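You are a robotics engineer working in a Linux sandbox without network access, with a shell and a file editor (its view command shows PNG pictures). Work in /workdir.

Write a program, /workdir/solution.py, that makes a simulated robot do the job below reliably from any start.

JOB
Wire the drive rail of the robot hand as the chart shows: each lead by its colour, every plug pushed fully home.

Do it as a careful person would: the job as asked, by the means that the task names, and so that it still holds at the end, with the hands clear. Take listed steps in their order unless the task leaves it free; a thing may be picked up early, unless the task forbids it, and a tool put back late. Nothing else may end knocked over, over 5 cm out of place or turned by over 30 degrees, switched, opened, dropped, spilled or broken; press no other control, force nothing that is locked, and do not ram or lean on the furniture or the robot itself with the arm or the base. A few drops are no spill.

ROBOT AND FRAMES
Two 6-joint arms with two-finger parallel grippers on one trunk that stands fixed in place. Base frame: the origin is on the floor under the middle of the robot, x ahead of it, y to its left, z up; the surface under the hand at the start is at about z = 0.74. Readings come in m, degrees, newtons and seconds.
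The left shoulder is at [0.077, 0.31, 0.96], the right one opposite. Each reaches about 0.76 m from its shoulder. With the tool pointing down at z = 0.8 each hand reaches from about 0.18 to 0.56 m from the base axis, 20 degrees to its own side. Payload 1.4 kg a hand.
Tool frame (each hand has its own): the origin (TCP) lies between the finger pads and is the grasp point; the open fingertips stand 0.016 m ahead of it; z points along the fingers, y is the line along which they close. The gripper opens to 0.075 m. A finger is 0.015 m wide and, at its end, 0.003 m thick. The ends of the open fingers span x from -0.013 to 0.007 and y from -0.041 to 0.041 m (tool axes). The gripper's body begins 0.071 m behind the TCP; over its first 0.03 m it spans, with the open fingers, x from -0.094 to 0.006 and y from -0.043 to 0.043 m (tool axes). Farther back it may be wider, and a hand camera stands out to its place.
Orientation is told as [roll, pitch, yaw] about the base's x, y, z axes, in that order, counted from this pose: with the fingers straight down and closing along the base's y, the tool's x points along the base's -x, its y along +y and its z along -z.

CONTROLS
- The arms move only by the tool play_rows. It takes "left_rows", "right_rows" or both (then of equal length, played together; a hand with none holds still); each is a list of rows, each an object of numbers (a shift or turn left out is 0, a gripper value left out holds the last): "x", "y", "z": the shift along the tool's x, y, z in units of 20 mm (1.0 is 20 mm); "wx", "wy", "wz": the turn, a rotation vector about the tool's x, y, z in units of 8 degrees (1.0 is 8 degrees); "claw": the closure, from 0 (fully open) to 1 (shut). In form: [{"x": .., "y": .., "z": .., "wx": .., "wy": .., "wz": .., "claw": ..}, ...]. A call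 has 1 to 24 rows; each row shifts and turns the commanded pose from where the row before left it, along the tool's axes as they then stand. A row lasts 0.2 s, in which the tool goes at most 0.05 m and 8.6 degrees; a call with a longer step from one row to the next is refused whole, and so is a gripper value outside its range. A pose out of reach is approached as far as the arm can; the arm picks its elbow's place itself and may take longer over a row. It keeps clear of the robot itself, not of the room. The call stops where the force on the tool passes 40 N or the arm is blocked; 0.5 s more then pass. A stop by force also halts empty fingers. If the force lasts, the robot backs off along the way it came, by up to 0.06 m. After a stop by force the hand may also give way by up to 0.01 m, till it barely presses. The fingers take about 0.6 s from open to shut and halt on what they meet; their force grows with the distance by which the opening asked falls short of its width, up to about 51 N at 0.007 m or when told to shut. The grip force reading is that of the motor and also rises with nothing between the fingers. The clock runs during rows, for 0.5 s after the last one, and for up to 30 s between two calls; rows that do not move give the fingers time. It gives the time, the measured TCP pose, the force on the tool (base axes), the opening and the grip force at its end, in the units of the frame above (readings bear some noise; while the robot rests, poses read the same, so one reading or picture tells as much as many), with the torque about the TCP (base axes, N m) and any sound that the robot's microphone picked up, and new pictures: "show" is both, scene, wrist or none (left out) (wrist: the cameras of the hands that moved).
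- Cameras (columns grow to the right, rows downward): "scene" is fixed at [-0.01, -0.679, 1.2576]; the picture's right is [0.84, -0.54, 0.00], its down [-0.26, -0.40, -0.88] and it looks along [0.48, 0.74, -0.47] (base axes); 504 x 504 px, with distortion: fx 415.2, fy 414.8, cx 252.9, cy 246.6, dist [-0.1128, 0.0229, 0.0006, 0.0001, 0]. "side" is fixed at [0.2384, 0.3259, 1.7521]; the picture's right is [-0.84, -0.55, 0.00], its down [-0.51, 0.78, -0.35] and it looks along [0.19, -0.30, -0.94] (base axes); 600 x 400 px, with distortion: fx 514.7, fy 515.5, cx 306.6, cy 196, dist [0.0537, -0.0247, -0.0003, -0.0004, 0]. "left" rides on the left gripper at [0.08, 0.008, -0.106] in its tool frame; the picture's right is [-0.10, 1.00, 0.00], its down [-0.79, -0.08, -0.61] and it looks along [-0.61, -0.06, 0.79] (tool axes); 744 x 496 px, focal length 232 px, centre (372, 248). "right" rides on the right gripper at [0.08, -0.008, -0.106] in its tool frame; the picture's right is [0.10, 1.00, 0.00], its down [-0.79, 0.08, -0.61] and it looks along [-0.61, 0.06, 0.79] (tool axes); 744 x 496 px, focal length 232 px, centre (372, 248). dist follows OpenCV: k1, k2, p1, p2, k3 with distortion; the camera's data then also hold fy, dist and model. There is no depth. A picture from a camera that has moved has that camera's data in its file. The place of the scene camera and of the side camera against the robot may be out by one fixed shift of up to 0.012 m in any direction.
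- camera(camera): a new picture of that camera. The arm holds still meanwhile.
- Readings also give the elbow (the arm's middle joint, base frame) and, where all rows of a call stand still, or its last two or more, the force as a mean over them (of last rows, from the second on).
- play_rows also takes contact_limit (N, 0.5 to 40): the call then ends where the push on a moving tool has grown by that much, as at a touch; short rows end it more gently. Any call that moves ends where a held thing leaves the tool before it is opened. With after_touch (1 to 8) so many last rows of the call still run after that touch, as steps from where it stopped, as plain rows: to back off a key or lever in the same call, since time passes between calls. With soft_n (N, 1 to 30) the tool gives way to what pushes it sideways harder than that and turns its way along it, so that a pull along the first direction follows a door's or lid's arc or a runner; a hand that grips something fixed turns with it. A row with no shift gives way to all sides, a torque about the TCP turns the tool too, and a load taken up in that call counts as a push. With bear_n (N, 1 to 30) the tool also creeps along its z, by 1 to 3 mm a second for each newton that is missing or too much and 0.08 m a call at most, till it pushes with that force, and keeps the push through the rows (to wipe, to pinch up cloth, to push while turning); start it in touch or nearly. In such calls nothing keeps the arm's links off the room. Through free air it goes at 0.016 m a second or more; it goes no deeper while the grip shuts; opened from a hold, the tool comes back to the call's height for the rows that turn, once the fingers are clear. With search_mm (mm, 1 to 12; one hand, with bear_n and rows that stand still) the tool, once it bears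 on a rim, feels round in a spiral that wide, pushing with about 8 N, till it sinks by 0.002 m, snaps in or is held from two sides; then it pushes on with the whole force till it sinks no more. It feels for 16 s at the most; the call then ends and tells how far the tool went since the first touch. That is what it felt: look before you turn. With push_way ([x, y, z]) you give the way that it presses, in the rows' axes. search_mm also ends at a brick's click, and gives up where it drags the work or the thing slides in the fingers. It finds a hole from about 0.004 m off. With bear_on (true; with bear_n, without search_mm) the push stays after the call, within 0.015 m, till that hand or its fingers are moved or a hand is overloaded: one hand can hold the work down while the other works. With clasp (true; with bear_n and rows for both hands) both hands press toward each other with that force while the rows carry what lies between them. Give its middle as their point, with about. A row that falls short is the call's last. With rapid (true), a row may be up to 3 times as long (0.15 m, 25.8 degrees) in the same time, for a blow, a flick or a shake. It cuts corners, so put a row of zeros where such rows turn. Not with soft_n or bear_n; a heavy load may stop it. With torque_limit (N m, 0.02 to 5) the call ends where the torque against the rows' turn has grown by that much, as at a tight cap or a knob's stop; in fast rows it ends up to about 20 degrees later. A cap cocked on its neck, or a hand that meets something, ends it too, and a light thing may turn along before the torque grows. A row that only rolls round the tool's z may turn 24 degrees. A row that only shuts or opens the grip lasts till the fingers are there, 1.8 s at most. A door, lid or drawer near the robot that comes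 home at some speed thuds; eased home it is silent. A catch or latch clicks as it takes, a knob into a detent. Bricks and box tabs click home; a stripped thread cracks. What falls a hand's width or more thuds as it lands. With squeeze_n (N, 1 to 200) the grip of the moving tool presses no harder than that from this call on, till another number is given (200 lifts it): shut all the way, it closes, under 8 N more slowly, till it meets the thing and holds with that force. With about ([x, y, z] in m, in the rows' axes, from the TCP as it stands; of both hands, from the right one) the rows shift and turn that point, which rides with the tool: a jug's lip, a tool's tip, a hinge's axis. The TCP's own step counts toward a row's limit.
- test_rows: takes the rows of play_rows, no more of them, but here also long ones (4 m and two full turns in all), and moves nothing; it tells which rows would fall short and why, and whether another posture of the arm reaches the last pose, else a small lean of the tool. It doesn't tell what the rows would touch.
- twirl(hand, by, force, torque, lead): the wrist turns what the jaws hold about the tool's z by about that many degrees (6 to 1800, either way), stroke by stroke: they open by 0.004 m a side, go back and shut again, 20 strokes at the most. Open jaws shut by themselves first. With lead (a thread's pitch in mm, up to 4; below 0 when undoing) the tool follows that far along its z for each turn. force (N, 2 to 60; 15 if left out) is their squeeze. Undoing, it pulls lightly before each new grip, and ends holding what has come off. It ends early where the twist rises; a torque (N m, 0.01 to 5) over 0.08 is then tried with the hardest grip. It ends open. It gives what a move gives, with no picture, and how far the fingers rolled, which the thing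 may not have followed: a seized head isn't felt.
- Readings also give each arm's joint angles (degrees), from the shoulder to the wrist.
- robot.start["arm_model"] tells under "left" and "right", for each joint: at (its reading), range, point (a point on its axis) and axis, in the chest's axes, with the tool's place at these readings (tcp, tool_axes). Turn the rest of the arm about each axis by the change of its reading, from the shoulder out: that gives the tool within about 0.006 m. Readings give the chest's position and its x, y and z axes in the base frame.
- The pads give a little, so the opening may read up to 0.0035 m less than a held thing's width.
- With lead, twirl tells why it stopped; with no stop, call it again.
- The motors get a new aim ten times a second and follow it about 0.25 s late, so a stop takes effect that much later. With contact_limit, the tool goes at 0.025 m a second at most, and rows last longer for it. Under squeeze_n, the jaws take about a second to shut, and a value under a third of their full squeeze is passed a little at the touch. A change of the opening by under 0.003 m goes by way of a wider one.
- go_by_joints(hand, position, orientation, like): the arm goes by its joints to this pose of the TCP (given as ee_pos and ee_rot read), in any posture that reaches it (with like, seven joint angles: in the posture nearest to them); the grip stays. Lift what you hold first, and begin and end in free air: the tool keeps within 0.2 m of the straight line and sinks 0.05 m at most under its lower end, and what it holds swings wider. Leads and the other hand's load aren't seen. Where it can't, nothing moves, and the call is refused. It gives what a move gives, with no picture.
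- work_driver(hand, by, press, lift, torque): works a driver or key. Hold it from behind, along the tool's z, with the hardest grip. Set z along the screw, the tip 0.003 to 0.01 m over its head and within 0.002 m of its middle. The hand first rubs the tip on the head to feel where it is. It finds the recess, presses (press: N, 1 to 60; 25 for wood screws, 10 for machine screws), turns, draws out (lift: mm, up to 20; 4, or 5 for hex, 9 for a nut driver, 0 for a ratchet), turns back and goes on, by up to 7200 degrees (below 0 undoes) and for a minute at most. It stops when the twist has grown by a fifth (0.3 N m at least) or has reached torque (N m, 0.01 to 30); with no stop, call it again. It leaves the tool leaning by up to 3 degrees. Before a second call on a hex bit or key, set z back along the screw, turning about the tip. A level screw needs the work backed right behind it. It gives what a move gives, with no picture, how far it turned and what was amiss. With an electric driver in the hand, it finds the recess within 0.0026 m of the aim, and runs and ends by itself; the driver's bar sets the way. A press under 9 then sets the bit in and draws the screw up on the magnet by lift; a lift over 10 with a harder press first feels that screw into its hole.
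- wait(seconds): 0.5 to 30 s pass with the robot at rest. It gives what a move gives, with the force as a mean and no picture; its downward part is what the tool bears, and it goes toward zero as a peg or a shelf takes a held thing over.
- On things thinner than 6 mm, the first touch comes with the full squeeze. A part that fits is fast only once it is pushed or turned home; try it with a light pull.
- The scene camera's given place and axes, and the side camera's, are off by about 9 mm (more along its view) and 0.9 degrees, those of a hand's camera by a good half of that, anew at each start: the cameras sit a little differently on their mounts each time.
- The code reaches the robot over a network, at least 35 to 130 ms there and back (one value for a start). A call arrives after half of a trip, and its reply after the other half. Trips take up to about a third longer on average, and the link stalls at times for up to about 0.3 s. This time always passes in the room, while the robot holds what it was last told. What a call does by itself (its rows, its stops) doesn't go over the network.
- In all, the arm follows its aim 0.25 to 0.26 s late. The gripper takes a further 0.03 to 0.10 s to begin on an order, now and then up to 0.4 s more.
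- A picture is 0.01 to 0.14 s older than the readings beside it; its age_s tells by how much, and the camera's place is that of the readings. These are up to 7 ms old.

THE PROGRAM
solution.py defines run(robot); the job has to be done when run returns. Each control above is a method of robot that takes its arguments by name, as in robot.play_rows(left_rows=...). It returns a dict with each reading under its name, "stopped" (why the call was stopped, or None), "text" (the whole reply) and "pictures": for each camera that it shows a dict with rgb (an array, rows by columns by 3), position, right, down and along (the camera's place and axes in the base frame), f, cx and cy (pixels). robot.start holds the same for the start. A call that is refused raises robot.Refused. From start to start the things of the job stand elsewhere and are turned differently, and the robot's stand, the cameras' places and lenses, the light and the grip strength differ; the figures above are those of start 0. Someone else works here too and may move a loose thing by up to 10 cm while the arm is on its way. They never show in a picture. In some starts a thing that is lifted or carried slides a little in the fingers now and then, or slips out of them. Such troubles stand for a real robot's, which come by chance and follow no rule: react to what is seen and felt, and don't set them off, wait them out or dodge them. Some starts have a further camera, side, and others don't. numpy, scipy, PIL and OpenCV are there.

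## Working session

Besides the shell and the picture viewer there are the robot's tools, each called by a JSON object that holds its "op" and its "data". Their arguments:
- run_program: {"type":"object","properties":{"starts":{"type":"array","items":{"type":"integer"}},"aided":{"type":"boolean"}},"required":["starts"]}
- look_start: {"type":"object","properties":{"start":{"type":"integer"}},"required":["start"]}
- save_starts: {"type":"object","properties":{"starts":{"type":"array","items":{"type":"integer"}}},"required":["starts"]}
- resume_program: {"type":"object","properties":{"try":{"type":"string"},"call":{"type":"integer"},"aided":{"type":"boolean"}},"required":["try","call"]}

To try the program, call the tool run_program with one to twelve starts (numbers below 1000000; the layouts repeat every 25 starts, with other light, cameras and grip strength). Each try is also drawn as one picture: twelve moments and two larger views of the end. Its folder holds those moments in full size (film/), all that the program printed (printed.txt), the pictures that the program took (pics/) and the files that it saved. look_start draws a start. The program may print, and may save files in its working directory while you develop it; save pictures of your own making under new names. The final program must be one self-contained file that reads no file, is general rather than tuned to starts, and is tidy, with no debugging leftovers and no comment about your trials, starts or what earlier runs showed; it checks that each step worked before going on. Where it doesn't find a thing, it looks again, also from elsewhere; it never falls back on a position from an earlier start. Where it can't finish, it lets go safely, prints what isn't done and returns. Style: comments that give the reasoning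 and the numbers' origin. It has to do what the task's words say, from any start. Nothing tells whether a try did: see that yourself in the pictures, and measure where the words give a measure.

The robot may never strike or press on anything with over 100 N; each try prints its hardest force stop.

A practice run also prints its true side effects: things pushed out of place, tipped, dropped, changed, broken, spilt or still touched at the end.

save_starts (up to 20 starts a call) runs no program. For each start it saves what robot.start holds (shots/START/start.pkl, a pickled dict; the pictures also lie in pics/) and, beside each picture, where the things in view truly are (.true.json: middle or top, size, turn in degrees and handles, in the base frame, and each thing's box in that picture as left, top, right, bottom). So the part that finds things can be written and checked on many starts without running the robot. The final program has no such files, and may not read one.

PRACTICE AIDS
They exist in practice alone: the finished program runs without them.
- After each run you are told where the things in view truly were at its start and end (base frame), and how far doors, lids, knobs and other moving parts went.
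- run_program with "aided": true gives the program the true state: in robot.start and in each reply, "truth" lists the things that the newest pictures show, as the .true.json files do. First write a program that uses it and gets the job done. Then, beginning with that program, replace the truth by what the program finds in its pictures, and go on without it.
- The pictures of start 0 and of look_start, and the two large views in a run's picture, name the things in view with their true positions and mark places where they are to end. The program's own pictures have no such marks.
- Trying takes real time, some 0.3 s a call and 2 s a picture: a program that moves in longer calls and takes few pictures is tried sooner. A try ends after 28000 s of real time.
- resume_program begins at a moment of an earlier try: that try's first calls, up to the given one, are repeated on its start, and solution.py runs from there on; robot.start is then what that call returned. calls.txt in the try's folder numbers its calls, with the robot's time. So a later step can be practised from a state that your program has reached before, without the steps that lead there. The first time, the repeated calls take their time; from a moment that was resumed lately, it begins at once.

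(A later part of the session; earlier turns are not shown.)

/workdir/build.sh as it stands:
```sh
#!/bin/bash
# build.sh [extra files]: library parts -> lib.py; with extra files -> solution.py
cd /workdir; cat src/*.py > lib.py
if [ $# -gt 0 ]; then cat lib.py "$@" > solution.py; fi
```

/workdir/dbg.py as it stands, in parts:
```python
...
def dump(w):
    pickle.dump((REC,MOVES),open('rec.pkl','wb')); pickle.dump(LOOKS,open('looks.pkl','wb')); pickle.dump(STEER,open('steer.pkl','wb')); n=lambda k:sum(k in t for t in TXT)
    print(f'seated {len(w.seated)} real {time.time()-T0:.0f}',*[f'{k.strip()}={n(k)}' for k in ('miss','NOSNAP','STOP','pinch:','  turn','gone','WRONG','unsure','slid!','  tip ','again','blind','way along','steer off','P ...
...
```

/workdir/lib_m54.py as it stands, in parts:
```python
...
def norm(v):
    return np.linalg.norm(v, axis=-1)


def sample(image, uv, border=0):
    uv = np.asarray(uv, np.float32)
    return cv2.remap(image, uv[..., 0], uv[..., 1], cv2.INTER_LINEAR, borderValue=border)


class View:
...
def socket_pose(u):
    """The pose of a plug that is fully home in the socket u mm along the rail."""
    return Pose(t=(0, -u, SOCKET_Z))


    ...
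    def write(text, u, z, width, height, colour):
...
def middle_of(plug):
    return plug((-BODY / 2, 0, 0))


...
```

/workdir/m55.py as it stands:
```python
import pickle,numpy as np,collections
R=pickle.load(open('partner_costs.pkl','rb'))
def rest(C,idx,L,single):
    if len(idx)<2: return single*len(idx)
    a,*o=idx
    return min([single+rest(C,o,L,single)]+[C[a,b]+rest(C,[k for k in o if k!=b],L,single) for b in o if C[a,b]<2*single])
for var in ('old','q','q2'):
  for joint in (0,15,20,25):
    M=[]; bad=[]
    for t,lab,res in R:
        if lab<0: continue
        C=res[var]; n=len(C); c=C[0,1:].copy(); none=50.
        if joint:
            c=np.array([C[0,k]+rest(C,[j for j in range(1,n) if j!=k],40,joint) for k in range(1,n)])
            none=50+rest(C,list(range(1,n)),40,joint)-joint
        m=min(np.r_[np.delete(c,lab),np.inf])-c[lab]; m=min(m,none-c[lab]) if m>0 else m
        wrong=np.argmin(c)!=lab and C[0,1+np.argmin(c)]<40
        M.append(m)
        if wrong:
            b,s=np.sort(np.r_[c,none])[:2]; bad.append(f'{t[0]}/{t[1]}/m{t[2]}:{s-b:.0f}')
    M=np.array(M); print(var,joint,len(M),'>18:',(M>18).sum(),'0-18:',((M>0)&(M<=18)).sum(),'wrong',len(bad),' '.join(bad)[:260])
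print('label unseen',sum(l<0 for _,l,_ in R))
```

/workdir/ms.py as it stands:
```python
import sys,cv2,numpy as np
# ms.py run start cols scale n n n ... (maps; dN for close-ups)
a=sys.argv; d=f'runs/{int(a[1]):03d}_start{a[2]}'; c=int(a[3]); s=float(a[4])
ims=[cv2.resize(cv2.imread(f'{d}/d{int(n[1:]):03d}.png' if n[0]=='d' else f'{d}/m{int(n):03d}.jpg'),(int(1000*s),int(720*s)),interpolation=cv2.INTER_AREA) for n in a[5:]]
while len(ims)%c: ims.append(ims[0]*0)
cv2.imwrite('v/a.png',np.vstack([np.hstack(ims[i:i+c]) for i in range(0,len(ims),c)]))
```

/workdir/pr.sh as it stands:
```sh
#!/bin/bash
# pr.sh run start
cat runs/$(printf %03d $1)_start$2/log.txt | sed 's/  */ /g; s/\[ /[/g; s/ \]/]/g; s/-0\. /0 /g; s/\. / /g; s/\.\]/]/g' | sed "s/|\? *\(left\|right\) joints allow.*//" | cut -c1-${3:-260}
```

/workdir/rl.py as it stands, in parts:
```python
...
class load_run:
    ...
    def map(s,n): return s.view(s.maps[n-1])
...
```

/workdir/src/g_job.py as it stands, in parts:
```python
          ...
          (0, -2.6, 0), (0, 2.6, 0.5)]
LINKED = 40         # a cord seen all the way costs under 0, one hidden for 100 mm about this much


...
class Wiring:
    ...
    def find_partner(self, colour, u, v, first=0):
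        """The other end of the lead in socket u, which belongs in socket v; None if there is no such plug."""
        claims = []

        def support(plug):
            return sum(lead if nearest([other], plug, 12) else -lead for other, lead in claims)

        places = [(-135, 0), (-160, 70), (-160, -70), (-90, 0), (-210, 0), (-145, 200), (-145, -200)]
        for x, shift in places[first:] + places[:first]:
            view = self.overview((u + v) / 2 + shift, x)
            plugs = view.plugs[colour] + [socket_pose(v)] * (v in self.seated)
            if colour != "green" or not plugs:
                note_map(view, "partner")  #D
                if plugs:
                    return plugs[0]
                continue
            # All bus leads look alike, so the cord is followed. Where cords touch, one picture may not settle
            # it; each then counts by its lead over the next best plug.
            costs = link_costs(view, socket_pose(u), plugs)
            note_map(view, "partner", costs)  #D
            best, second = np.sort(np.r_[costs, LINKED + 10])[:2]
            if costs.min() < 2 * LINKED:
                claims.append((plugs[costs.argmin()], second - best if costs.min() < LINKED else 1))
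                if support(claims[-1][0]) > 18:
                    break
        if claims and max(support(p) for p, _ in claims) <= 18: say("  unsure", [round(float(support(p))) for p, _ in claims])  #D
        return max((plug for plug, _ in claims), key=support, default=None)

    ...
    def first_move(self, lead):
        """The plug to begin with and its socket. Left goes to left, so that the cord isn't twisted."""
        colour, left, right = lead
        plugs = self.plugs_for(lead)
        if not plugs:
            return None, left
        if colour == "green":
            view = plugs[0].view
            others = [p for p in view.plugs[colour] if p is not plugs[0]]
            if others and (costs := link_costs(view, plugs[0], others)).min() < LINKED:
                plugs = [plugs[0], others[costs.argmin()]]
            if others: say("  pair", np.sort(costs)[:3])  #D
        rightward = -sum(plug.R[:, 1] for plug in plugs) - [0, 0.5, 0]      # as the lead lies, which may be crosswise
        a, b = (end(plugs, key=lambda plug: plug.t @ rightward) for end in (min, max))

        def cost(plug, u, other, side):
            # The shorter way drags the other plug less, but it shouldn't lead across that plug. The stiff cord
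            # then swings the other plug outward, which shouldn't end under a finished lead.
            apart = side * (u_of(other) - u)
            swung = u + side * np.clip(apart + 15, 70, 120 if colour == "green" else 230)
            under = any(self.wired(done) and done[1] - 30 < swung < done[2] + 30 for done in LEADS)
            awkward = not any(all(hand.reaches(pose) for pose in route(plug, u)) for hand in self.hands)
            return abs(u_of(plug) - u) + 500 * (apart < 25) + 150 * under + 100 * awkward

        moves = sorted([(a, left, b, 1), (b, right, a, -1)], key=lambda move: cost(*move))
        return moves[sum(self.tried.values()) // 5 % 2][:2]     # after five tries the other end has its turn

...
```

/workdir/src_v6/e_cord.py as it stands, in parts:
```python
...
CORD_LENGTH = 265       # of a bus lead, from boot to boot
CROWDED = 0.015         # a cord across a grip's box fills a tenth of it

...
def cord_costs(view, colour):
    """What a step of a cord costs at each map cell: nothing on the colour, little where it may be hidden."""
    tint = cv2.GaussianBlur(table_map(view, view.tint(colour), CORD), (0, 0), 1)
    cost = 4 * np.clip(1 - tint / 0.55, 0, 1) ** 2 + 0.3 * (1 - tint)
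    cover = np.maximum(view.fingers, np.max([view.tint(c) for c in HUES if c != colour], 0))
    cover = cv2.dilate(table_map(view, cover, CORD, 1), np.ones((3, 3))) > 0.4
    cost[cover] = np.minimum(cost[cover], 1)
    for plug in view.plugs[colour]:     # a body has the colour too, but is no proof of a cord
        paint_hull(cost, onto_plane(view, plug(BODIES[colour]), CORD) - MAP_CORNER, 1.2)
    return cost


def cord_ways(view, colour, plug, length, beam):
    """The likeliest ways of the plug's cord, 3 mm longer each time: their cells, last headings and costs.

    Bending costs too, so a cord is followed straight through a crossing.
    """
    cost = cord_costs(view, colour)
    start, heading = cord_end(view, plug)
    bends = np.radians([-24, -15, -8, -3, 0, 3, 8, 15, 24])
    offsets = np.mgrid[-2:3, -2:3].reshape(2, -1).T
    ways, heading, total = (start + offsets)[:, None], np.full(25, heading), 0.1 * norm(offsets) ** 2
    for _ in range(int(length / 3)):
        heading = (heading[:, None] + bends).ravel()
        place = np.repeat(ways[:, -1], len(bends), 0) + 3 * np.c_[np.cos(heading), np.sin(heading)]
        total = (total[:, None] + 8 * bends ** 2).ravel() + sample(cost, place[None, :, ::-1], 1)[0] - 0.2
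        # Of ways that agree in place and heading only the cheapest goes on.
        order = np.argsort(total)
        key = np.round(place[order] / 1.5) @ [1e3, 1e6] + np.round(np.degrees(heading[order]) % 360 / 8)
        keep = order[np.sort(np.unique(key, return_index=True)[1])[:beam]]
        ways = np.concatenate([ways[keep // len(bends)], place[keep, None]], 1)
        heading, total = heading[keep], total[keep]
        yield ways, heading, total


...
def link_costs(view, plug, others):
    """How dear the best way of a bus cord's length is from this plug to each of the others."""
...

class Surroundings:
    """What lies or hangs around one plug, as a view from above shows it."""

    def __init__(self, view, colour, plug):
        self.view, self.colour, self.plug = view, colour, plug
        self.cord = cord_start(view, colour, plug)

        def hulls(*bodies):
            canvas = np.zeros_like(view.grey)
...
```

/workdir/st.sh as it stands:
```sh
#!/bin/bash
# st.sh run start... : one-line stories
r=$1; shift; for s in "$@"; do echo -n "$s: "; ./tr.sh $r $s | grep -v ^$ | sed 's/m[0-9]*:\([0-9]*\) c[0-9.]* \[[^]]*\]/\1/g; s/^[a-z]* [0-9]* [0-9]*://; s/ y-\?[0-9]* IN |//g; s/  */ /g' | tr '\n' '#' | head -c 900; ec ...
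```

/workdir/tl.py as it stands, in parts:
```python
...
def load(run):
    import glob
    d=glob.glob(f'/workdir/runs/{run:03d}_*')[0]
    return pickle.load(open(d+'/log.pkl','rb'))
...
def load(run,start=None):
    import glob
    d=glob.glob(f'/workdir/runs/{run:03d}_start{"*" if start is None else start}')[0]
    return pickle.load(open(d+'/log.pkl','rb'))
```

View /workdir/v/a.png

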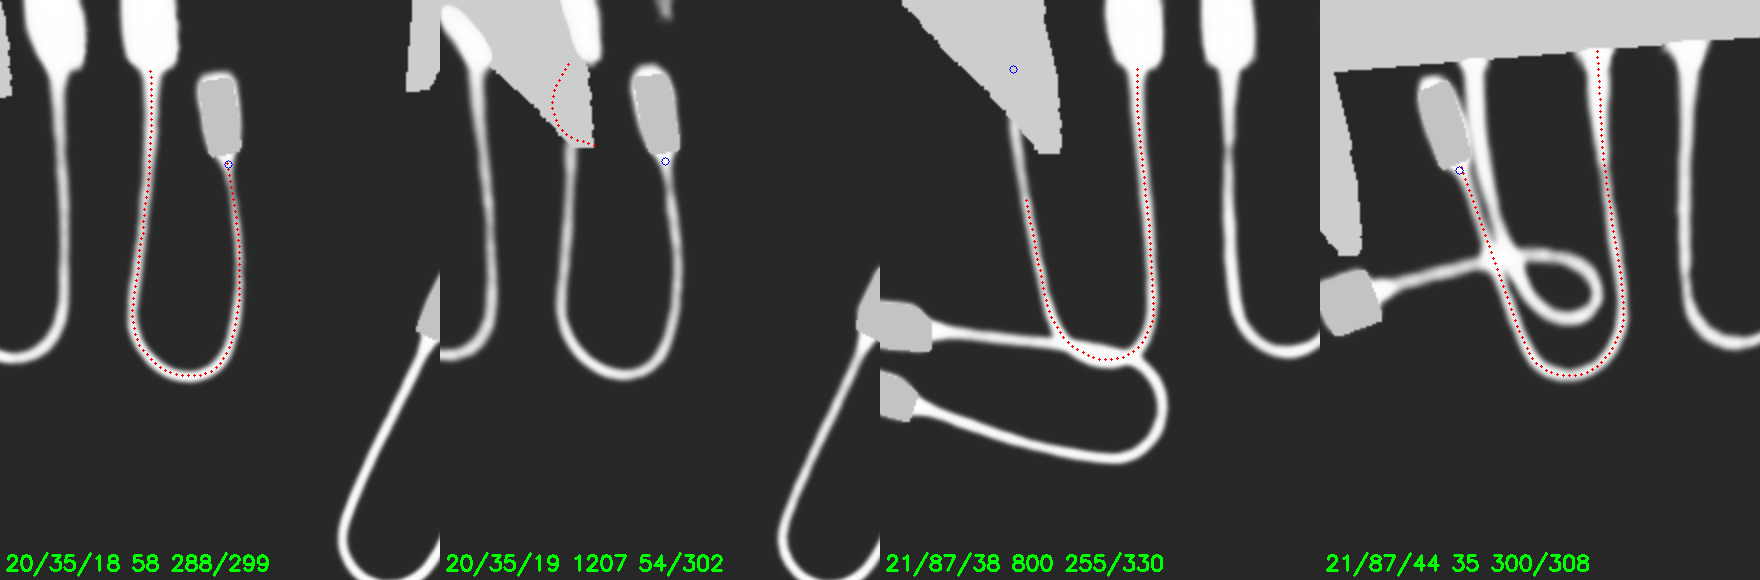

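```bash
cd /workdir && python - <<'E'
p='src/e_cord.py'; s=open(p).read()
def rep(a,b):
    global s
    assert s.count(a)==1,(s.count(a),a)
    s=s.replace(a,b)
rep('''    cost = 4 * np.clip(1 - tint / 0.55, 0, 1) ** 2 + 0.3 * (1 - tint)
''','''    tint /= np.clip(cv2.dilate(tint, np.ones((7, 7))), 0.25, 0.8)      # blur leaves a far cord pale
    cost = 4 * np.clip(1 - tint / 0.7, 0, 1) ** 2 + 0.3 * np.clip(1 - tint, 0, 1)
''')
rep('''        total = (total[:, None] + 8 * bends ** 2).ravel() + sample(cost, place[None, :, ::-1], 1)[0] - 0.2
        # Of ways that agree in place and heading only the cheapest goes on.
        order = np.argsort(total)
        key = np.round(place[order] / 1.5) @ [1e3, 1e6] + np.round(np.degrees(heading[order]) % 360 / 8)
        keep = order[np.sort(np.unique(key, return_index=True)[1])[:beam]]
''','''        total = (total[:, None] + 8 * bends ** 2 + 300 * bends ** 4).ravel()
        total += sample(cost, place[None, :, ::-1], 1)[0] - 0.2
        # Of ways that agree in place and heading only the cheapest goes on. The dearer a way is, the coarser
        # that is judged, so that one good way's near copies don't crowd out all others.
        order = np.argsort(total)
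        coarse = 1 + np.minimum((total[order] - total.min()) // 8, 1)[:, None]
        key = np.round(np.c_[place[order] / 1.5, np.degrees(heading[order]) % 360 / 8] / coarse) * coarse
        keep = order[np.sort(np.unique(key @ [1e3, 1e6, 1], return_index=True)[1])[:beam]]
''')
rep('''    Bending costs too, so a cord is followed straight through a crossing.
''','''    Bending costs too, so a cord is followed straight through a crossing; a lead's own bend takes 9 degrees a step.
''')
open(p,'w').write(s)
E
./build.sh; cat > m58.py <<'E'
from rl import *
import sys,time
from multiprocessing import Pool
T=[t for t in pickle.load(open('partner.pkl','rb')) if t[0]>=int(sys.argv[1])]; full=len(sys.argv)>2
RUNS={}
def job(t):
    run,st,n,done,v,both,pos=t
    if (run,st) not in RUNS: RUNS.clear(); RUNS[run,st]=load_run(run,st)
    view=RUNS[run,st].map(n)
    plugs=view.plugs['green']+[socket_pose(v)]*both
    lab=len(plugs)-1 if pos is None else next((k for k,p in enumerate(plugs) if norm((middle_of(p)-pos)[:2])<14),-1)
    ends=[socket_pose(done)]+plugs
    C=np.full((len(ends),)*2,np.inf)
    for i in range(len(ends)-1 if full else 1): C[i,i+1:]=link_costs(view,ends[i],ends[i+1:])
    return t,lab,{'q':np.minimum(C,C.T)}
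t0=time.time()
with Pool(2) as p: R=p.map(job,T,chunksize=10)
pickle.dump(R,open('partner_costs2.pkl','wb')); print(time.time()-t0)
R=[r for r in R if r[1]>=0]
c=np.array([res['q'][0,1+lab] for t,lab,res in R]); o=np.array([np.delete(np.r_[res['q'][0,1:],50],lab).min() for t,lab,res in R])
print(len(c),'true',np.percentile(c,[10,25,50,75,90]),'sure',(o-c>18).sum(),'weak',((o>c)&(o-c<=18)).sum())
print('wrong',[f'{t[0]}/{t[1]}/{t[2]}:{a:.0f},{b:.0f}' for (t,_,_),a,b in zip(R,c,o) if b<a and b<40])
print('lost',[f'{t[0]}/{t[1]}/{t[2]}:{a:.0f}' for (t,_,_),a,b in zip(R,c,o) if a>40 and b>=40][:30])
E
OMP_NUM_THREADS=1 python m58.py 20 | tr -d "'"
```

```text
75.34173560142517
185 true [-11.  -10.4  -9.2  -2.8   3.5] sure 156 weak 19
wrong [20/37/42:-7,-7, 20/37/44:-5,-7, 20/37/46:-7,-10, 21/87/38:-4,-6, 21/87/40:-10,-11, 21/87/43:-10,-12, 21/87/44:-10,-12, 21/87/45:20,-2, 21/87/49:-4,-9]
lost [21/74/87:47]
```

```bash
cd /workdir && OMP_NUM_THREADS=1 python m58.py 20 full | head -1; sed -i "s/partner_costs.pkl/partner_costs2.pkl/; s/for var in ('old','q','q2')/for var in ('q',)/; s/(0,15,20,25)/(0,5,10,15,20)/" m55.py; python m55.py; python - <<'E'
import pickle,numpy as np
np.set_printoptions(precision=0,suppress=True,linewidth=200)
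for t,lab,res in pickle.load(open('partner_costs2.pkl','rb')):
    if (t[:2]==(21,87) and t[2] in (37,38,40,43,44,45,49)) or (t[:2]==(20,37) and t[2] in (42,44,46)):
        C=res['q']; print(t[1],t[2],'true 0-',lab+1,[f'{i}-{j}:{C[i,j]:.0f}' for i in range(len(C)) for j in range(i+1,len(C)) if C[i,j]<60])
E
```

```text
243.085107088089
q 0 185 >18: 156 0-18: 19 wrong 9 20/37/m42:0 20/37/m44:2 20/37/m46:3 21/87/m38:3 21/87/m40:1 21/87/m43:2 21/87/m44:2 21/87/m45:7 21/87/m49:5
q 5 185 >18: 169 0-18: 12 wrong 4 21/87/m40:1 21/87/m43:2 21/87/m44:2 21/87/m45:7
q 10 185 >18: 172 0-18: 8 wrong 5 21/87/m40:1 21/87/m41:8 21/87/m43:2 21/87/m44:2 21/87/m45:7
q 15 185 >18: 172 0-18: 8 wrong 5 21/87/m40:4 21/87/m41:18 21/87/m43:4 21/87/m44:2 21/87/m45:7
q 20 185 >18: 171 0-18: 8 wrong 6 21/87/m40:14 21/87/m41:28 21/87/m42:1 21/87/m43:14 21/87/m44:7 21/87/m45:7
label unseen 4
37 42 true 0- 5 ['0-2:-7', '0-5:-7', '1-2:-8', '1-5:11', '3-4:-9']
37 44 true 0- 4 ['0-1:-7', '0-4:-5', '1-3:-8', '2-5:-8', '3-4:9']
37 46 true 0- 3 ['0-1:43', '0-2:-10', '0-3:-7', '1-2:-9', '1-3:8']
87 37 true 0- 5 ['0-1:-4', '0-2:33', '0-5:-12', '1-2:-9', '1-5:11', '3-4:-8']
87 38 true 0- 5 ['0-1:-6', '0-2:36', '0-5:-4', '1-2:-8', '1-5:22', '3-4:-7']
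87 40 true 0- 4 ['0-1:-4', '0-4:-10', '0-5:-11', '2-3:-8', '4-5:19']
87 43 true 0- 4 ['0-1:-4', '0-4:-10', '0-5:-12', '2-3:-8', '4-5:17']
87 44 true 0- 4 ['0-1:-5', '0-4:-10', '0-5:-12', '2-3:-7', '4-5:26']
87 45 true 0- 4 ['0-1:-2', '0-4:20', '0-5:5', '2-3:-8']
87 49 true 0- 5 ['0-1:31', '0-2:-9', '0-5:-4', '1-2:-8', '2-5:16', '3-4:-8']
```

```bash
cd /workdir && python - <<'E'
def rep(a,b):
    global s
    assert s.count(a)==1,(s.count(a),a)
    s=s.replace(a,b)
p='src/e_cord.py'; s=open(p).read()
rep('''class Surroundings:''','''def partner_costs(view, plug, others):
    """The same, but where cords touch and two plugs are possible, one that leaves the rest unpaired costs more."""
    costs, ends = link_costs(view, plug, others), set(range(len(others)))
    if (costs < LINKED).sum() < 2:
        return costs
    paths = view.paths  #D
    links = [link_costs(view, others[a], others[a + 1:]) for a in range(len(others) - 1)]
    view.paths = paths  #D

    def paired_off(ends):       # only a clear link, under 10, is better than none
        a = min(ends, default=0)
        return min([paired_off(ends - {a})] + [links[a][b - a - 1] - 10 + paired_off(ends - {a, b})
                                               for b in ends - {a}]) if ends else 0

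    rest = np.array([paired_off(ends - {k}) for k in range(len(others))])
    return costs + rest - rest.min()


class Surroundings:''')
rep('''CROWDED = 0.015 ''','''LINKED = 35             # a cord seen all the way costs about -10, one hidden for half its length this much
CROWDED = 0.015 ''')
open(p,'w').write(s)
p='src/g_job.py'; s=open(p).read()
rep('''LINKED = 40         # a cord seen all the way costs under 0, one hidden for 100 mm about this much
''','')
rep("costs = link_costs(view, socket_pose(u), plugs)","costs = partner_costs(view, socket_pose(u), plugs)")
rep("(costs := link_costs(view, plugs[0], others))","(costs := partner_costs(view, plugs[0], others))")
rep('''        claims = []

''','''        claims = [(socket_pose(v), 9)] * (v in self.seated)     # earlier pictures spoke for that one

''')
open(p,'w').write(s)
E
./build.sh dbg.py && python undef.py solution.py; python ms.py 21 74 4 0.45 2 52 60 64 68 70 76 81
```

```text
undefined {}
```

View /workdir/v/a.png

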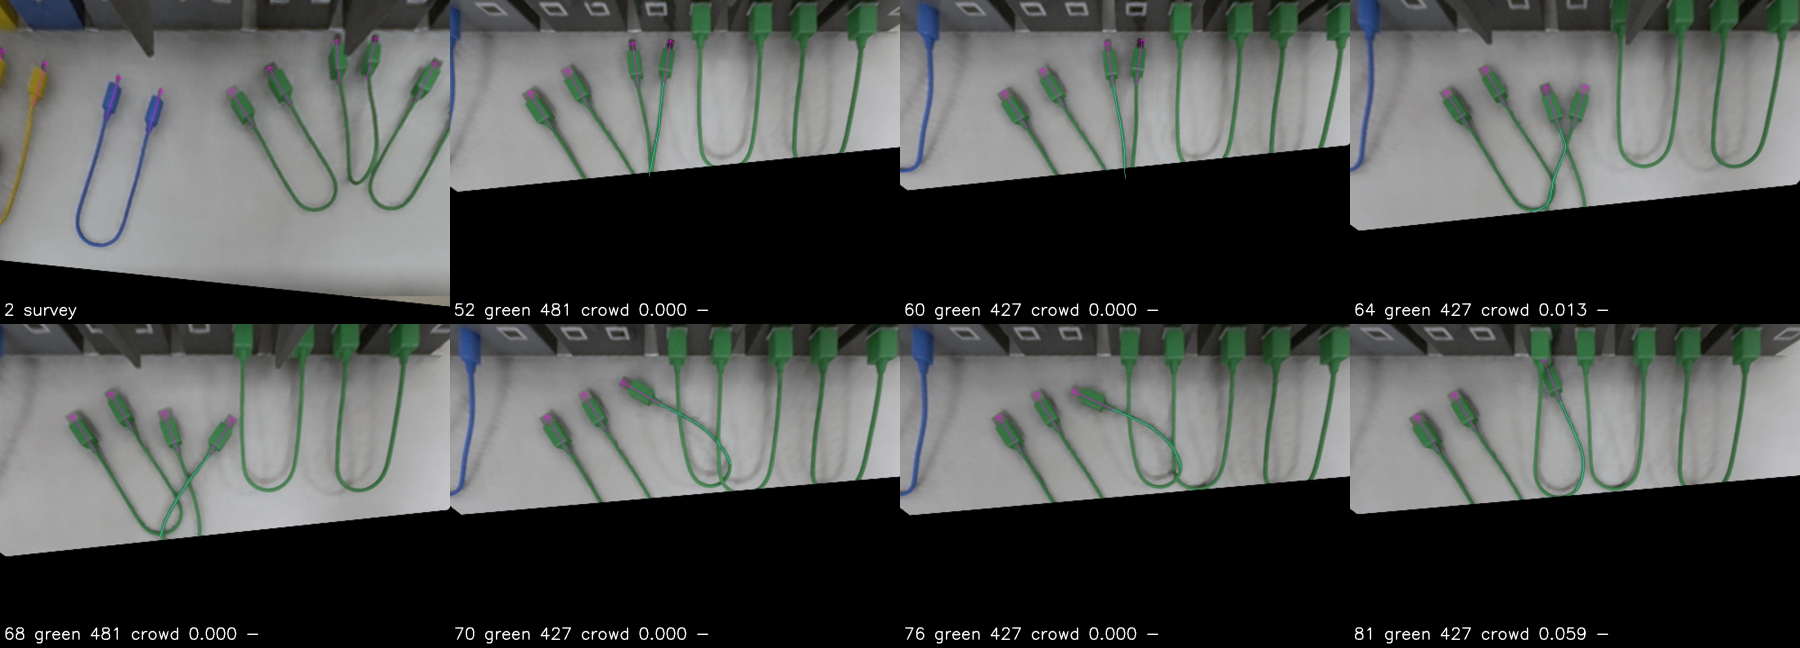

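```bash
cd /workdir && cp solution.py sol_v8.py
```

```text
(no output)
```

{"op": "run_program", "data": {"starts": [112,31,36,39,68,45,46]}}

```text
start 112: the program ran to its end; ended at 1131 s after 685 calls; force stops 0; side effects: none; picture: runs/023_start112/film.png
truly, at the start (base frame, m): red lead middle [0.381, 0.311, 0.743]; red plug middle [0.486, 0.282, 0.747], turned -118.0 degrees; red plug middle [0.463, 0.24, 0.747], turned -118.0 degrees; yellow lead middle [0.371, 0.113, 0.744]; yellow plug middle [0.443, 0.189, 0.747], turned -56.0 degrees; yellow plug middle [0.465, 0.152, 0.747], turned -55.0 degrees; blue lead middle [0.341, 0.046, 0.744]; blue plug middle [0.436, 0.058, 0.747], turned -98.0 degrees; blue plug middle [0.437, 0.012, 0.747], turned -95.0 degrees; green lead middle [0.408, -0.053, 0.743]; green plug middle [0.497, -0.054, 0.747], turned -106.0 degrees; green plug middle [0.483, -0.1, 0.747], turned -106.0 degrees; green lead middle [0.308, -0.181, 0.746]; green plug middle [0.389, -0.138, 0.747], turned -75.0 degrees; green plug middle [0.389, -0.177, 0.747], turned -70.0 degrees; green lead middle [0.331, -0.239, 0.745]
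truly, at the end (base frame, m): red lead middle [0.442, 0.178, 0.765]; red plug middle [0.531, 0.285, 0.78], turned -90.0 degrees; red plug middle [0.532, 0.07, 0.78], turned -91.0 degrees; yellow lead middle [0.445, 0.114, 0.763]; yellow plug middle [0.534, 0.207, 0.78], turned -92.0 degrees; yellow plug middle [0.534, 0.031, 0.78], turned -90.0 degrees; blue lead middle [0.444, 0.064, 0.767]; blue plug middle [0.534, 0.134, 0.78], turned -90.0 degrees; blue plug middle [0.534, -0.007, 0.78], turned -91.0 degrees; green lead middle [0.449, -0.073, 0.771]; green plug middle [0.533, -0.045, 0.78], turned -90.0 degrees; green plug middle [0.533, -0.102, 0.78], turned -90.0 degrees; green lead middle [0.452, -0.185, 0.772]; green plug middle [0.533, -0.142, 0.781], turned -90.0 degrees; green plug middle [0.533, -0.196, 0.781], turned -89.0 degrees; green lead middle [0.451, -0.251, 0.769]
seated 14 real 1756 miss=6 NOSNAP=1 way along=1

start 31: the program ran to its end; ended at 1182 s after 726 calls; force stops 0; side effects: none; picture: runs/023_start31/film.png
truly, at the start (base frame, m): red lead middle [0.294, 0.24, 0.743]; red plug middle [0.394, 0.248, 0.748], turned -103.0 degrees; red plug middle [0.403, 0.206, 0.747], turned -98.0 degrees; yellow lead middle [0.393, 0.249, 0.743]; yellow plug middle [0.491, 0.278, 0.747], turned -89.0 degrees; yellow plug middle [0.496, 0.23, 0.747], turned -86.0 degrees; blue lead middle [0.385, 0.17, 0.743]; blue plug middle [0.483, 0.174, 0.747], turned -102.0 degrees; blue plug middle [0.474, 0.127, 0.747], turned -102.0 degrees; green lead middle [0.351, 0.035, 0.743]; green plug middle [0.437, 0.057, 0.747], turned -91.0 degrees; green plug middle [0.436, 0.009, 0.747], turned -91.0 degrees; green lead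 middle [0.346, -0.054, 0.743]; green plug middle [0.431, -0.029, 0.747], turned -89.0 degrees; green plug middle [0.432, -0.077, 0.747], turned -89.0 degrees; green lead middle [0.391, -0.219, 0.743]
truly, at the end (base frame, m): red lead middle [0.441, 0.268, 0.775]; red plug middle [0.531, 0.169, 0.78], turned 89.0 degrees; red plug middle [0.531, 0.385, 0.781], turned 92.0 degrees; yellow lead middle [0.456, 0.218, 0.773]; yellow plug middle [0.534, 0.131, 0.78], turned -90.0 degrees; yellow plug middle [0.534, 0.307, 0.78], turned 90.0 degrees; blue lead middle [0.448, 0.176, 0.769]; blue plug middle [0.534, 0.234, 0.78], turned -90.0 degrees; blue plug middle [0.534, 0.093, 0.78], turned -91.0 degrees; green lead middle [0.449, 0.027, 0.771]; green plug middle [0.533, 0.055, 0.78], turned -90.0 degrees; green plug middle [0.533, -0.002, 0.781], turned -90.0 degrees; green lead middle [0.449, -0.069, 0.771]; green plug middle [0.533, -0.042, 0.78], turned -90.0 degrees; green plug middle [0.533, -0.096, 0.78], turned -90.0 degrees; green lead middle [0.449, -0.163, 0.771]
seated 14 real 1867 miss=9 NOSNAP=1 pinch:=2 turn=1 slid!=1 steer off=1

start 36: the program ran to its end; ended at 912 s after 582 calls; force stops 0; side effects: none; picture: runs/023_start36/film.png
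truly, at the start (base frame, m): red lead middle [0.33, 0.405, 0.743]; red plug middle [0.438, 0.422, 0.747], turned -94.0 degrees; red plug middle [0.434, 0.374, 0.747], turned -94.0 degrees; yellow lead middle [0.375, 0.263, 0.743]; yellow plug middle [0.468, 0.309, 0.747], turned -77.0 degrees; yellow plug middle [0.478, 0.262, 0.747], turned -77.0 degrees; blue lead middle [0.388, 0.195, 0.744]; blue plug middle [0.484, 0.22, 0.747], turned -90.0 degrees; blue plug middle [0.483, 0.171, 0.747], turned -90.0 degrees; green lead middle [0.377, 0.14, 0.745]; green plug middle [0.457, 0.124, 0.748], turned -121.0 degrees; green plug middle [0.451, 0.084, 0.747], turned -115.0 degrees; green lead middle [0.327, -0.02, 0.743]; green plug middle [0.414, -0.006, 0.747], turned -97.0 degrees; green plug middle [0.409, -0.054, 0.747], turned -97.0 degrees; green lead middle [0.387, -0.08, 0.743]
truly, at the end (base frame, m): red lead middle [0.442, 0.327, 0.765]; red plug middle [0.531, 0.435, 0.78], turned -90.0 degrees; red plug middle [0.531, 0.22, 0.781], turned -91.0 degrees; yellow lead middle [0.462, 0.265, 0.769]; yellow plug middle [0.534, 0.181, 0.78], turned -90.0 degrees; yellow plug middle [0.534, 0.357, 0.78], turned -89.0 degrees; blue lead middle [0.446, 0.203, 0.765]; blue plug middle [0.533, 0.284, 0.78], turned -90.0 degrees; blue plug middle [0.534, 0.143, 0.78], turned -90.0 degrees; green lead middle [0.457, 0.101, 0.767]; green plug middle [0.533, 0.106, 0.78], turned -91.0 degrees; green plug middle [0.533, 0.049, 0.78], turned -91.0 degrees; green lead middle [0.449, -0.019, 0.771]; green plug middle [0.533, 0.008, 0.78], turned -89.0 degrees; green plug middle [0.533, -0.046, 0.78], turned -90.0 degrees; green lead middle [0.452, -0.13, 0.772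]
seated 14 real 1471 way along=1

start 39: the program ran to its end; ended at 894 s after 549 calls; force stops 0; side effects: none; picture: runs/023_start39/film.png
truly, at the start (base frame, m): red lead middle [0.393, 0.306, 0.743]; red plug middle [0.499, 0.281, 0.747], turned -116.0 degrees; red plug middle [0.478, 0.238, 0.747], turned -116.0 degrees; yellow lead middle [0.36, 0.137, 0.743]; yellow plug middle [0.462, 0.154, 0.747], turned -94.0 degrees; yellow plug middle [0.459, 0.106, 0.747], turned -94.0 degrees; blue lead middle [0.391, -0.005, 0.743]; blue plug middle [0.464, 0.057, 0.747], turned -68.0 degrees; blue plug middle [0.491, 0.014, 0.747], turned -66.0 degrees; green lead middle [0.352, -0.031, 0.745]; green plug middle [0.441, -0.044, 0.747], turned -112.0 degrees; green plug middle [0.419, -0.086, 0.747], turned -112.0 degrees; green lead middle [0.369, -0.169, 0.743]; green plug middle [0.452, -0.136, 0.747], turned -84.0 degrees; green plug middle [0.456, -0.184, 0.747], turned -84.0 degrees; green lead middle [0.307, -0.243, 0.743]
truly, at the end (base frame, m): red lead middle [0.442, 0.178, 0.763]; red plug middle [0.531, 0.285, 0.781], turned -89.0 degrees; red plug middle [0.531, 0.07, 0.781], turned -91.0 degrees; yellow lead middle [0.446, 0.119, 0.758]; yellow plug middle [0.534, 0.207, 0.78], turned -89.0 degrees; yellow plug middle [0.534, 0.031, 0.78], turned -90.0 degrees; blue lead middle [0.445, 0.064, 0.766]; blue plug middle [0.534, 0.134, 0.78], turned -90.0 degrees; blue plug middle [0.534, -0.007, 0.78], turned -90.0 degrees; green lead middle [0.449, -0.073, 0.771]; green plug middle [0.533, -0.045, 0.78], turned -90.0 degrees; green plug middle [0.533, -0.102, 0.78], turned -90.0 degrees; green lead middle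 [0.449, -0.169, 0.771]; green plug middle [0.533, -0.142, 0.78], turned -90.0 degrees; green plug middle [0.533, -0.196, 0.78], turned -90.0 degrees; green lead middle [0.449, -0.263, 0.77]
seated 14 real 1450 miss=1 way along=2

start 68: the program ran to its end; ended at 892 s after 549 calls; force stops 0; side effects: none; picture: runs/023_start68/film.png
truly, at the start (base frame, m): red lead middle [0.311, 0.254, 0.743]; red plug middle [0.42, 0.247, 0.747], turned -106.0 degrees; red plug middle [0.406, 0.201, 0.747], turned -106.0 degrees; yellow lead middle [0.322, 0.07, 0.743]; yellow plug middle [0.419, 0.109, 0.747], turned -81.0 degrees; yellow plug middle [0.426, 0.061, 0.747], turned -81.0 degrees; blue lead middle [0.368, -0.025, 0.743]; blue plug middle [0.461, 0.009, 0.747], turned -84.0 degrees; blue plug middle [0.466, -0.039, 0.747], turned -84.0 degrees; green lead middle [0.366, -0.096, 0.743]; green plug middle [0.454, -0.106, 0.747], turned -113.0 degrees; green plug middle [0.435, -0.151, 0.747], turned -113.0 degrees; green lead middle [0.322, -0.222, 0.743]; green plug middle [0.405, -0.193, 0.747], turned -87.0 degrees; green plug middle [0.408, -0.241, 0.747], turned -87.0 degrees; green lead middle [0.405, -0.313, 0.743]
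truly, at the end (base frame, m): red lead middle [0.442, 0.127, 0.763]; red plug middle [0.531, 0.235, 0.78], turned -89.0 degrees; red plug middle [0.532, 0.019, 0.78], turned -90.0 degrees; yellow lead middle [0.445, 0.068, 0.762]; yellow plug middle [0.534, 0.157, 0.78], turned -89.0 degrees; yellow plug middle [0.534, -0.019, 0.78], turned -90.0 degrees; blue lead middle [0.446, 0.013, 0.762]; blue plug middle [0.534, 0.084, 0.78], turned -90.0 degrees; blue plug middle [0.534, -0.057, 0.78], turned -90.0 degrees; green lead middle [0.449, -0.124, 0.771]; green plug middle [0.533, -0.095, 0.78], turned -90.0 degrees; green plug middle [0.533, -0.152, 0.78], turned -90.0 degrees; green lead middle [0.449, -0.219, 0.771]; green plug middle [0.534, -0.192, 0.78], turned -90.0 degrees; green plug middle [0.533, -0.246, 0.781], turned -90.0 degrees; green lead middle [0.449, -0.312, 0.77]
seated 14 real 1403 way along=1

start 45: the program ran to its end; ended at 996 s after 591 calls; force stops 0; side effects: none; picture: runs/023_start45/film.png
truly, at the start (base frame, m): red lead middle [0.338, 0.434, 0.743]; red plug middle [0.446, 0.419, 0.747], turned -111.0 degrees; red plug middle [0.429, 0.374, 0.747], turned -111.0 degrees; yellow lead middle [0.399, 0.255, 0.743]; yellow plug middle [0.499, 0.282, 0.747], turned -88.0 degrees; yellow plug middle [0.5, 0.234, 0.747], turned -88.0 degrees; blue lead middle [0.34, 0.187, 0.746]; blue plug middle [0.433, 0.181, 0.748], turned 92.0 degrees; blue plug middle [0.417, 0.134, 0.747], turned 50.0 degrees; green lead middle [0.368, 0.079, 0.743]; green plug middle [0.453, 0.054, 0.747], turned -122.0 degrees; green plug middle [0.427, 0.013, 0.747], turned -123.0 degrees; green lead middle [0.39, -0.037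, 0.743]; green plug middle [0.475, -0.061, 0.747], turned -122.0 degrees; green plug middle [0.45, -0.102, 0.747], turned -121.0 degrees; green lead middle [0.407, -0.208, 0.743]
truly, at the end (base frame, m): red lead middle [0.442, 0.276, 0.762]; red plug middle [0.531, 0.385, 0.781], turned -89.0 degrees; red plug middle [0.532, 0.169, 0.78], turned -90.0 degrees; yellow lead middle [0.445, 0.218, 0.762]; yellow plug middle [0.534, 0.307, 0.78], turned -89.0 degrees; yellow plug middle [0.534, 0.131, 0.78], turned -90.0 degrees; blue lead middle [0.471, 0.166, 0.762]; blue plug middle [0.534, 0.234, 0.78], turned 89.0 degrees; blue plug middle [0.534, 0.093, 0.78], turned 89.0 degrees; green lead middle [0.449, 0.026, 0.77]; green plug middle [0.533, 0.055, 0.78], turned -90.0 degrees; green plug middle [0.533, -0.002, 0.78], turned -90.0 degrees; green lead middle [0.449, -0.069, 0.771]; green plug middle [0.533, -0.042, 0.78], turned -90.0 degrees; green plug middle [0.533, -0.096, 0.78], turned -90.0 degrees; green lead middle [0.449, -0.163, 0.771]
seated 14 real 1514 turn=1 way along=1

start 46: the program ran to its end; ended at 1691 s after 1154 calls; force stops 0; side effects: none; picture: runs/023_start46/film.png
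truly, at the start (base frame, m): red lead middle [0.342, 0.294, 0.743]; red plug middle [0.447, 0.264, 0.747], turned -119.0 degrees; red plug middle [0.424, 0.222, 0.747], turned -119.0 degrees; yellow lead middle [0.323, 0.118, 0.743]; yellow plug middle [0.412, 0.173, 0.747], turned -72.0 degrees; yellow plug middle [0.425, 0.127, 0.747], turned -72.0 degrees; blue lead middle [0.288, 0.065, 0.745]; blue plug middle [0.385, 0.062, 0.747], turned -102.0 degrees; blue plug middle [0.379, 0.027, 0.747], turned -101.0 degrees; green lead middle [0.361, -0.045, 0.743]; green plug middle [0.449, -0.04, 0.747], turned -103.0 degrees; green plug middle [0.439, -0.087, 0.747], turned -102.0 degrees; green lead middle [0.282, -0.145, 0.743]; green plug middle [0.368, -0.123, 0.747], turned -92.0 degrees; green plug middle [0.367, -0.171, 0.747], turned -92.0 degrees; green lead middle [0.27, -0.283, 0.743]
truly, at the end (base frame, m): red lead middle [0.393, 0.18, 0.763]; red plug middle [0.482, 0.285, 0.78], turned -89.0 degrees; red plug middle [0.482, 0.069, 0.78], turned -91.0 degrees; yellow lead middle [0.408, 0.125, 0.769]; yellow plug middle [0.482, 0.031, 0.78], turned -90.0 degrees; yellow plug middle [0.484, 0.207, 0.78], turned -89.0 degrees; blue lead middle [0.397, 0.064, 0.759]; blue plug middle [0.484, 0.134, 0.78], turned -90.0 degrees; blue plug middle [0.484, -0.007, 0.78], turned -90.0 degrees; green lead middle [0.399, -0.075, 0.77]; green plug middle [0.483, -0.045, 0.78], turned -90.0 degrees; green plug middle [0.483, -0.102, 0.78], turned -90.0 degrees; green lead middle [0.399, -0.169, 0.771]; green plug middle [0.483, -0.142, 0.78], turned -90.0 degrees; green plug middle [0.483, -0.196, 0.781], turned -90.0 degrees; green lead middle [0.399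, -0.263, 0.772]
seated 14 real 2521 NOSNAP=1 STOP=5 pinch:=16 turn=2 way along=1 steer off=9
```

```bash
cd /workdir; ./st.sh 23 112 31 36 39 68 45; ./tr.sh 23 46 | head -c 2600; grep seats runs/023_start46/log.txt
```

```text
112:  292 151 # 254 y60 NOSNAP 254 y63 d11shut(s0.23 c0.0 a1 h2 w12.5); 254 (along) 78 # 0 216 # 615 669 # 575 521 y13 jam miss jam miss jam miss jam miss jam miss jam miss IN | # 330 387 # 481 427 # (14 seats)#
31:  330 387 # 427 481 # 521 575 # 615 669 y-30 NOSNAP 669 y-28 miss miss miss miss miss miss IN | # 292 151 # 254 78 y16 d44shut(s0.59 c0.0 a3 h1 w12.3); IN | # 216 y22 d47pinch(-64,-8); 216 y68 d48pinch(-51,-40); OFF[6.3 -3 1.2] 216 y69 miss miss miss d54SLID IN | 0 y93 turn 0 # (14 seats)#
36:  615 669 y-40 d5shut(s0.3 c0.0 a-1 h0 w15.0); IN | # 575 521 # 481 427 # 387 330 y15 d23shut(s0.39 c0.0 a2 h1 w15.0); IN | # 292 151 # 254 78 y67 d35shut(s0.58 c0.0 a3 h-0 w12.3); d36shut(s0.16 c0.0 a-2 h-0 w4.6); (along) 78 # 216 0 # (14 seats)#
39:  330 387 # 427 481 # 669 615 # 521 575 y-53 miss IN | (along) # 78 254 # 0 216 y-15 d36shut(s0.52 c0.0 a6 h0 w12.5); IN | # 151 (along) 292 doubt 78 0.45 [0.7 -78.4 40.6] [0.4 -78.3 40.6] 0.47 [0.6 -78.5 40.4] 0.42 # (14 seats)#
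68:  387 330 # 427 481 # 521 575 # 615 669 # 292 151 # 254 (along) 78 # 0 216 doubt 78 0.45 [0.9 -78.2 40.6] [0.6 -78.2 40.6] 0.57 [1 -78.2 40.5] 0.30 # (14 seats)#
45:  330 387 # 427 481 # 521 575 # 615 669 # 292 151 y89 turn 151 y67 d31shut(s0.35 c0.0 a1 h-1 w12.3); IN | # 254 (along) 78 # 216 0 # (14 seats)#

green 330 387: m4:330 c0.00 [-46,-324] y-12 IN | m6:387 c0.00 [-30,-386] y-11 IN | 
green 427 481: m11:427 c0.00 [-128,-408] y-2 IN | m13:481 c0.00 [-57,-507] y-34 IN | 
green 521 575: m18:521 c0.00 [-143,-536] y5 turn m22:521 c0.00 [-114,-525] y-5 NOSNAP m26:521 c0.00 [-112,-525] y1 IN | m28:575 c0.00 [-93,-614] y-57 IN | 
green 615 669: m33:615 c0.00 [-81,-673] y12 IN | m35:669 c0.00 [-62,-711] y-38 IN | 
blue 151 292: m40:292 c0.00 [-117,-257] y-11 IN | m42:151 c0.00 [-88,-202] y44 IN | 
yellow 78 254: m46:254 c0.00 [-84,-113] y18 IN | m48:78 c0.03 [-69,-173] y71 d39pinch(-20,-29); m50:78 c0.00 [-81,-195] y89 turn m52:78 c0.00 [-41,-215] y53 d42pinch(-46,19); OFF[-22.6 14.3 -9.7] m54:78 c0.04 [-24,-232] y38 d43pinch(-32,13); OFF[-21.3 8 -4.8] m56:78 c0.05 [-23,-232] y40 d44pinch(-41,28); OFF[-18.2 10.2 -4.7] m58:78 c0.05 [-22,-232] y41 d45pinch(-42,28); OFF[-25.2 13.5 -6.1] m60:78 c0.05 [-22,-233] y42 d46pinch(-33,11); OFF[-25.2 10.2 -5.8] m62:78 c0.04 [-22,-232] y42 d47pinch(-33,11); OFF[-20.2 10.1 -4.1] m64:78 c0.05 [-22,-232] y42 d48pinch(-33,11)EMPTY; m66:78 c0.06 [-22,-233] y43 d49pinch(-34,10); OFF[-19.3 6.4 -4.3] m68:78 c0.06 [-22,-233] y43 d50pinch(-34,10); OFF[-20.5 7.6 -4.7] m70:78 c0.05 [-22,-233] y43 d51pinch(-55,35); OFF[-18.4 11.7 -4.2] 
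red 0 216: m74:0 c0.00 [-47,-21] y-29 IN | m76:216 c0.00 [-65,-71] y-23 IN | 
254:1.0/0.91 (13 seats) 
yellow 78 254: m85:78 c0.06 [-22,-233] y43 d58pinch(-49,-11)EMPTY; m87:78 c0.10 [-23,-236] y47 d59pinch(-34,8)EMPTY; m89:78 c0.10 [-23,-236] y47 d60pinch(-35,-1)EMPTY; m91:78 c0.10 [-23,-236] y47 d61pinch(-80,-3); m93:78 c0.13 [-55,-276] y23 d62pinch(-92,-38); STOP m95:78 c0.11 [-144,-356] y-33 STOP STOP STOP (along) STOP m97:78 c0.00 [-183,-339] y-52 IN | doubt 254 0.99 [-1.5 -253.9 40.7] [-1.2 -253.9 40.5] 0.97 [-1 -253.8 40.6] 0.99 
254:1.0/0.99 (14 seats)
  seats 0: -0.4/0.95 151: -0.6/0.81 216: -0.5/0.99 254: 1.0/0.91 292: -0.4/0.94 330: -0.0/0.99 387: -0.0/0.99 427: 0.2/0.96 481: -0.3/0.94 521: -0.1/0.99 575: -0.4/0.92 615: 0.0/0.96 669: -0.4/0.96
  seats 0: -0.2/0.94 78: -0.4/0.61 151: -0.5/0.79 216: -0.5/0.95 254: 1.0/0.99 292: -0.6/0.99 330: 0.1/0.99 387: -0.1/0.99 427: -0.0/0.99 481: -0.3/0.95 521: -0.1/0.96 575: -0.3/0.94 615: -0.1/0.98 669: -0.3/0.98
```

```bash
cd /workdir && cat > m59.py <<'E'
import re,glob,numpy as np,collections
np.set_printoptions(precision=1,suppress=True)
by=collections.defaultdict(list)
col={0:'r',216:'r',78:'y',254:'y',151:'b',292:'b'}
for f in sorted(glob.glob('runs/0[12]*_start*/log.txt')):
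    if int(f[5:8])<18: continue
    for l in open(f):
        if l.startswith('  seats'):
            for u,g,s in re.findall(r'(\d+): (\S+)/(\S+)',l): by[col.get(int(u),'g')].append((float(g),float(s),f[5:8]+'/'+f.split('start')[1].split('/')[0],u))
for c,v in by.items():
    g=np.array([x[0] for x in v]); print(c,len(g),np.percentile(g,[1,10,50,90,97]),[x for x in v if x[0]>(0.45 if c=='g' else 0.15)])
E
python m59.py | tr -d "'"; python ms.py 23 46 4 0.45 46 48 50 52 d42 54 d43 d46
```

```text
r 85 [-0.9 -0.7 -0.4 -0.1 -0.1] []
y 86 [-0.9 -0.6 -0.4 -0.1  0. ] [(1.0, 0.91, 023/46, 254), (1.0, 0.99, 023/46, 254)]
b 88 [-1.  -0.7 -0.5 -0.2  0.1] [(0.2, 0.78, 018/62, 151), (0.2, 0.75, 023/36, 151)]
g 294 [-0.7 -0.5 -0.1  0.3  0.9] [(0.8, 0.95, 018/38, 575), (0.6, 0.81, 018/48, 427), (0.8, 0.71, 018/48, 427), (1.1, 0.97, 018/48, 481), (1.3, 0.93, 018/48, 521), (0.9, 0.87, 018/62, 427), (0.9, 0.85, 018/62, 427), (0.7, 0.97, 018/62, 481), (0.9, 0.79, 018/62, 427), (0.5, 0.84, 020/37, 387), (0.6, 1.0, 020/42, 669), (4.3, 0.98, 021/87, 521), (2.7, 0.99, 021/87, 521), (2.5, 0.99, 021/87, 521), (2.4, 0.99, 021/87, 521), (1.0, 0.97, 021/87, 521), (1.0, 0.94, 021/87, 521), (0.6, 0.89, 022/25, 387), (0.5, 0.87, 022/28, 575), (0.5, 0.79, 023/68, 427)]
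```

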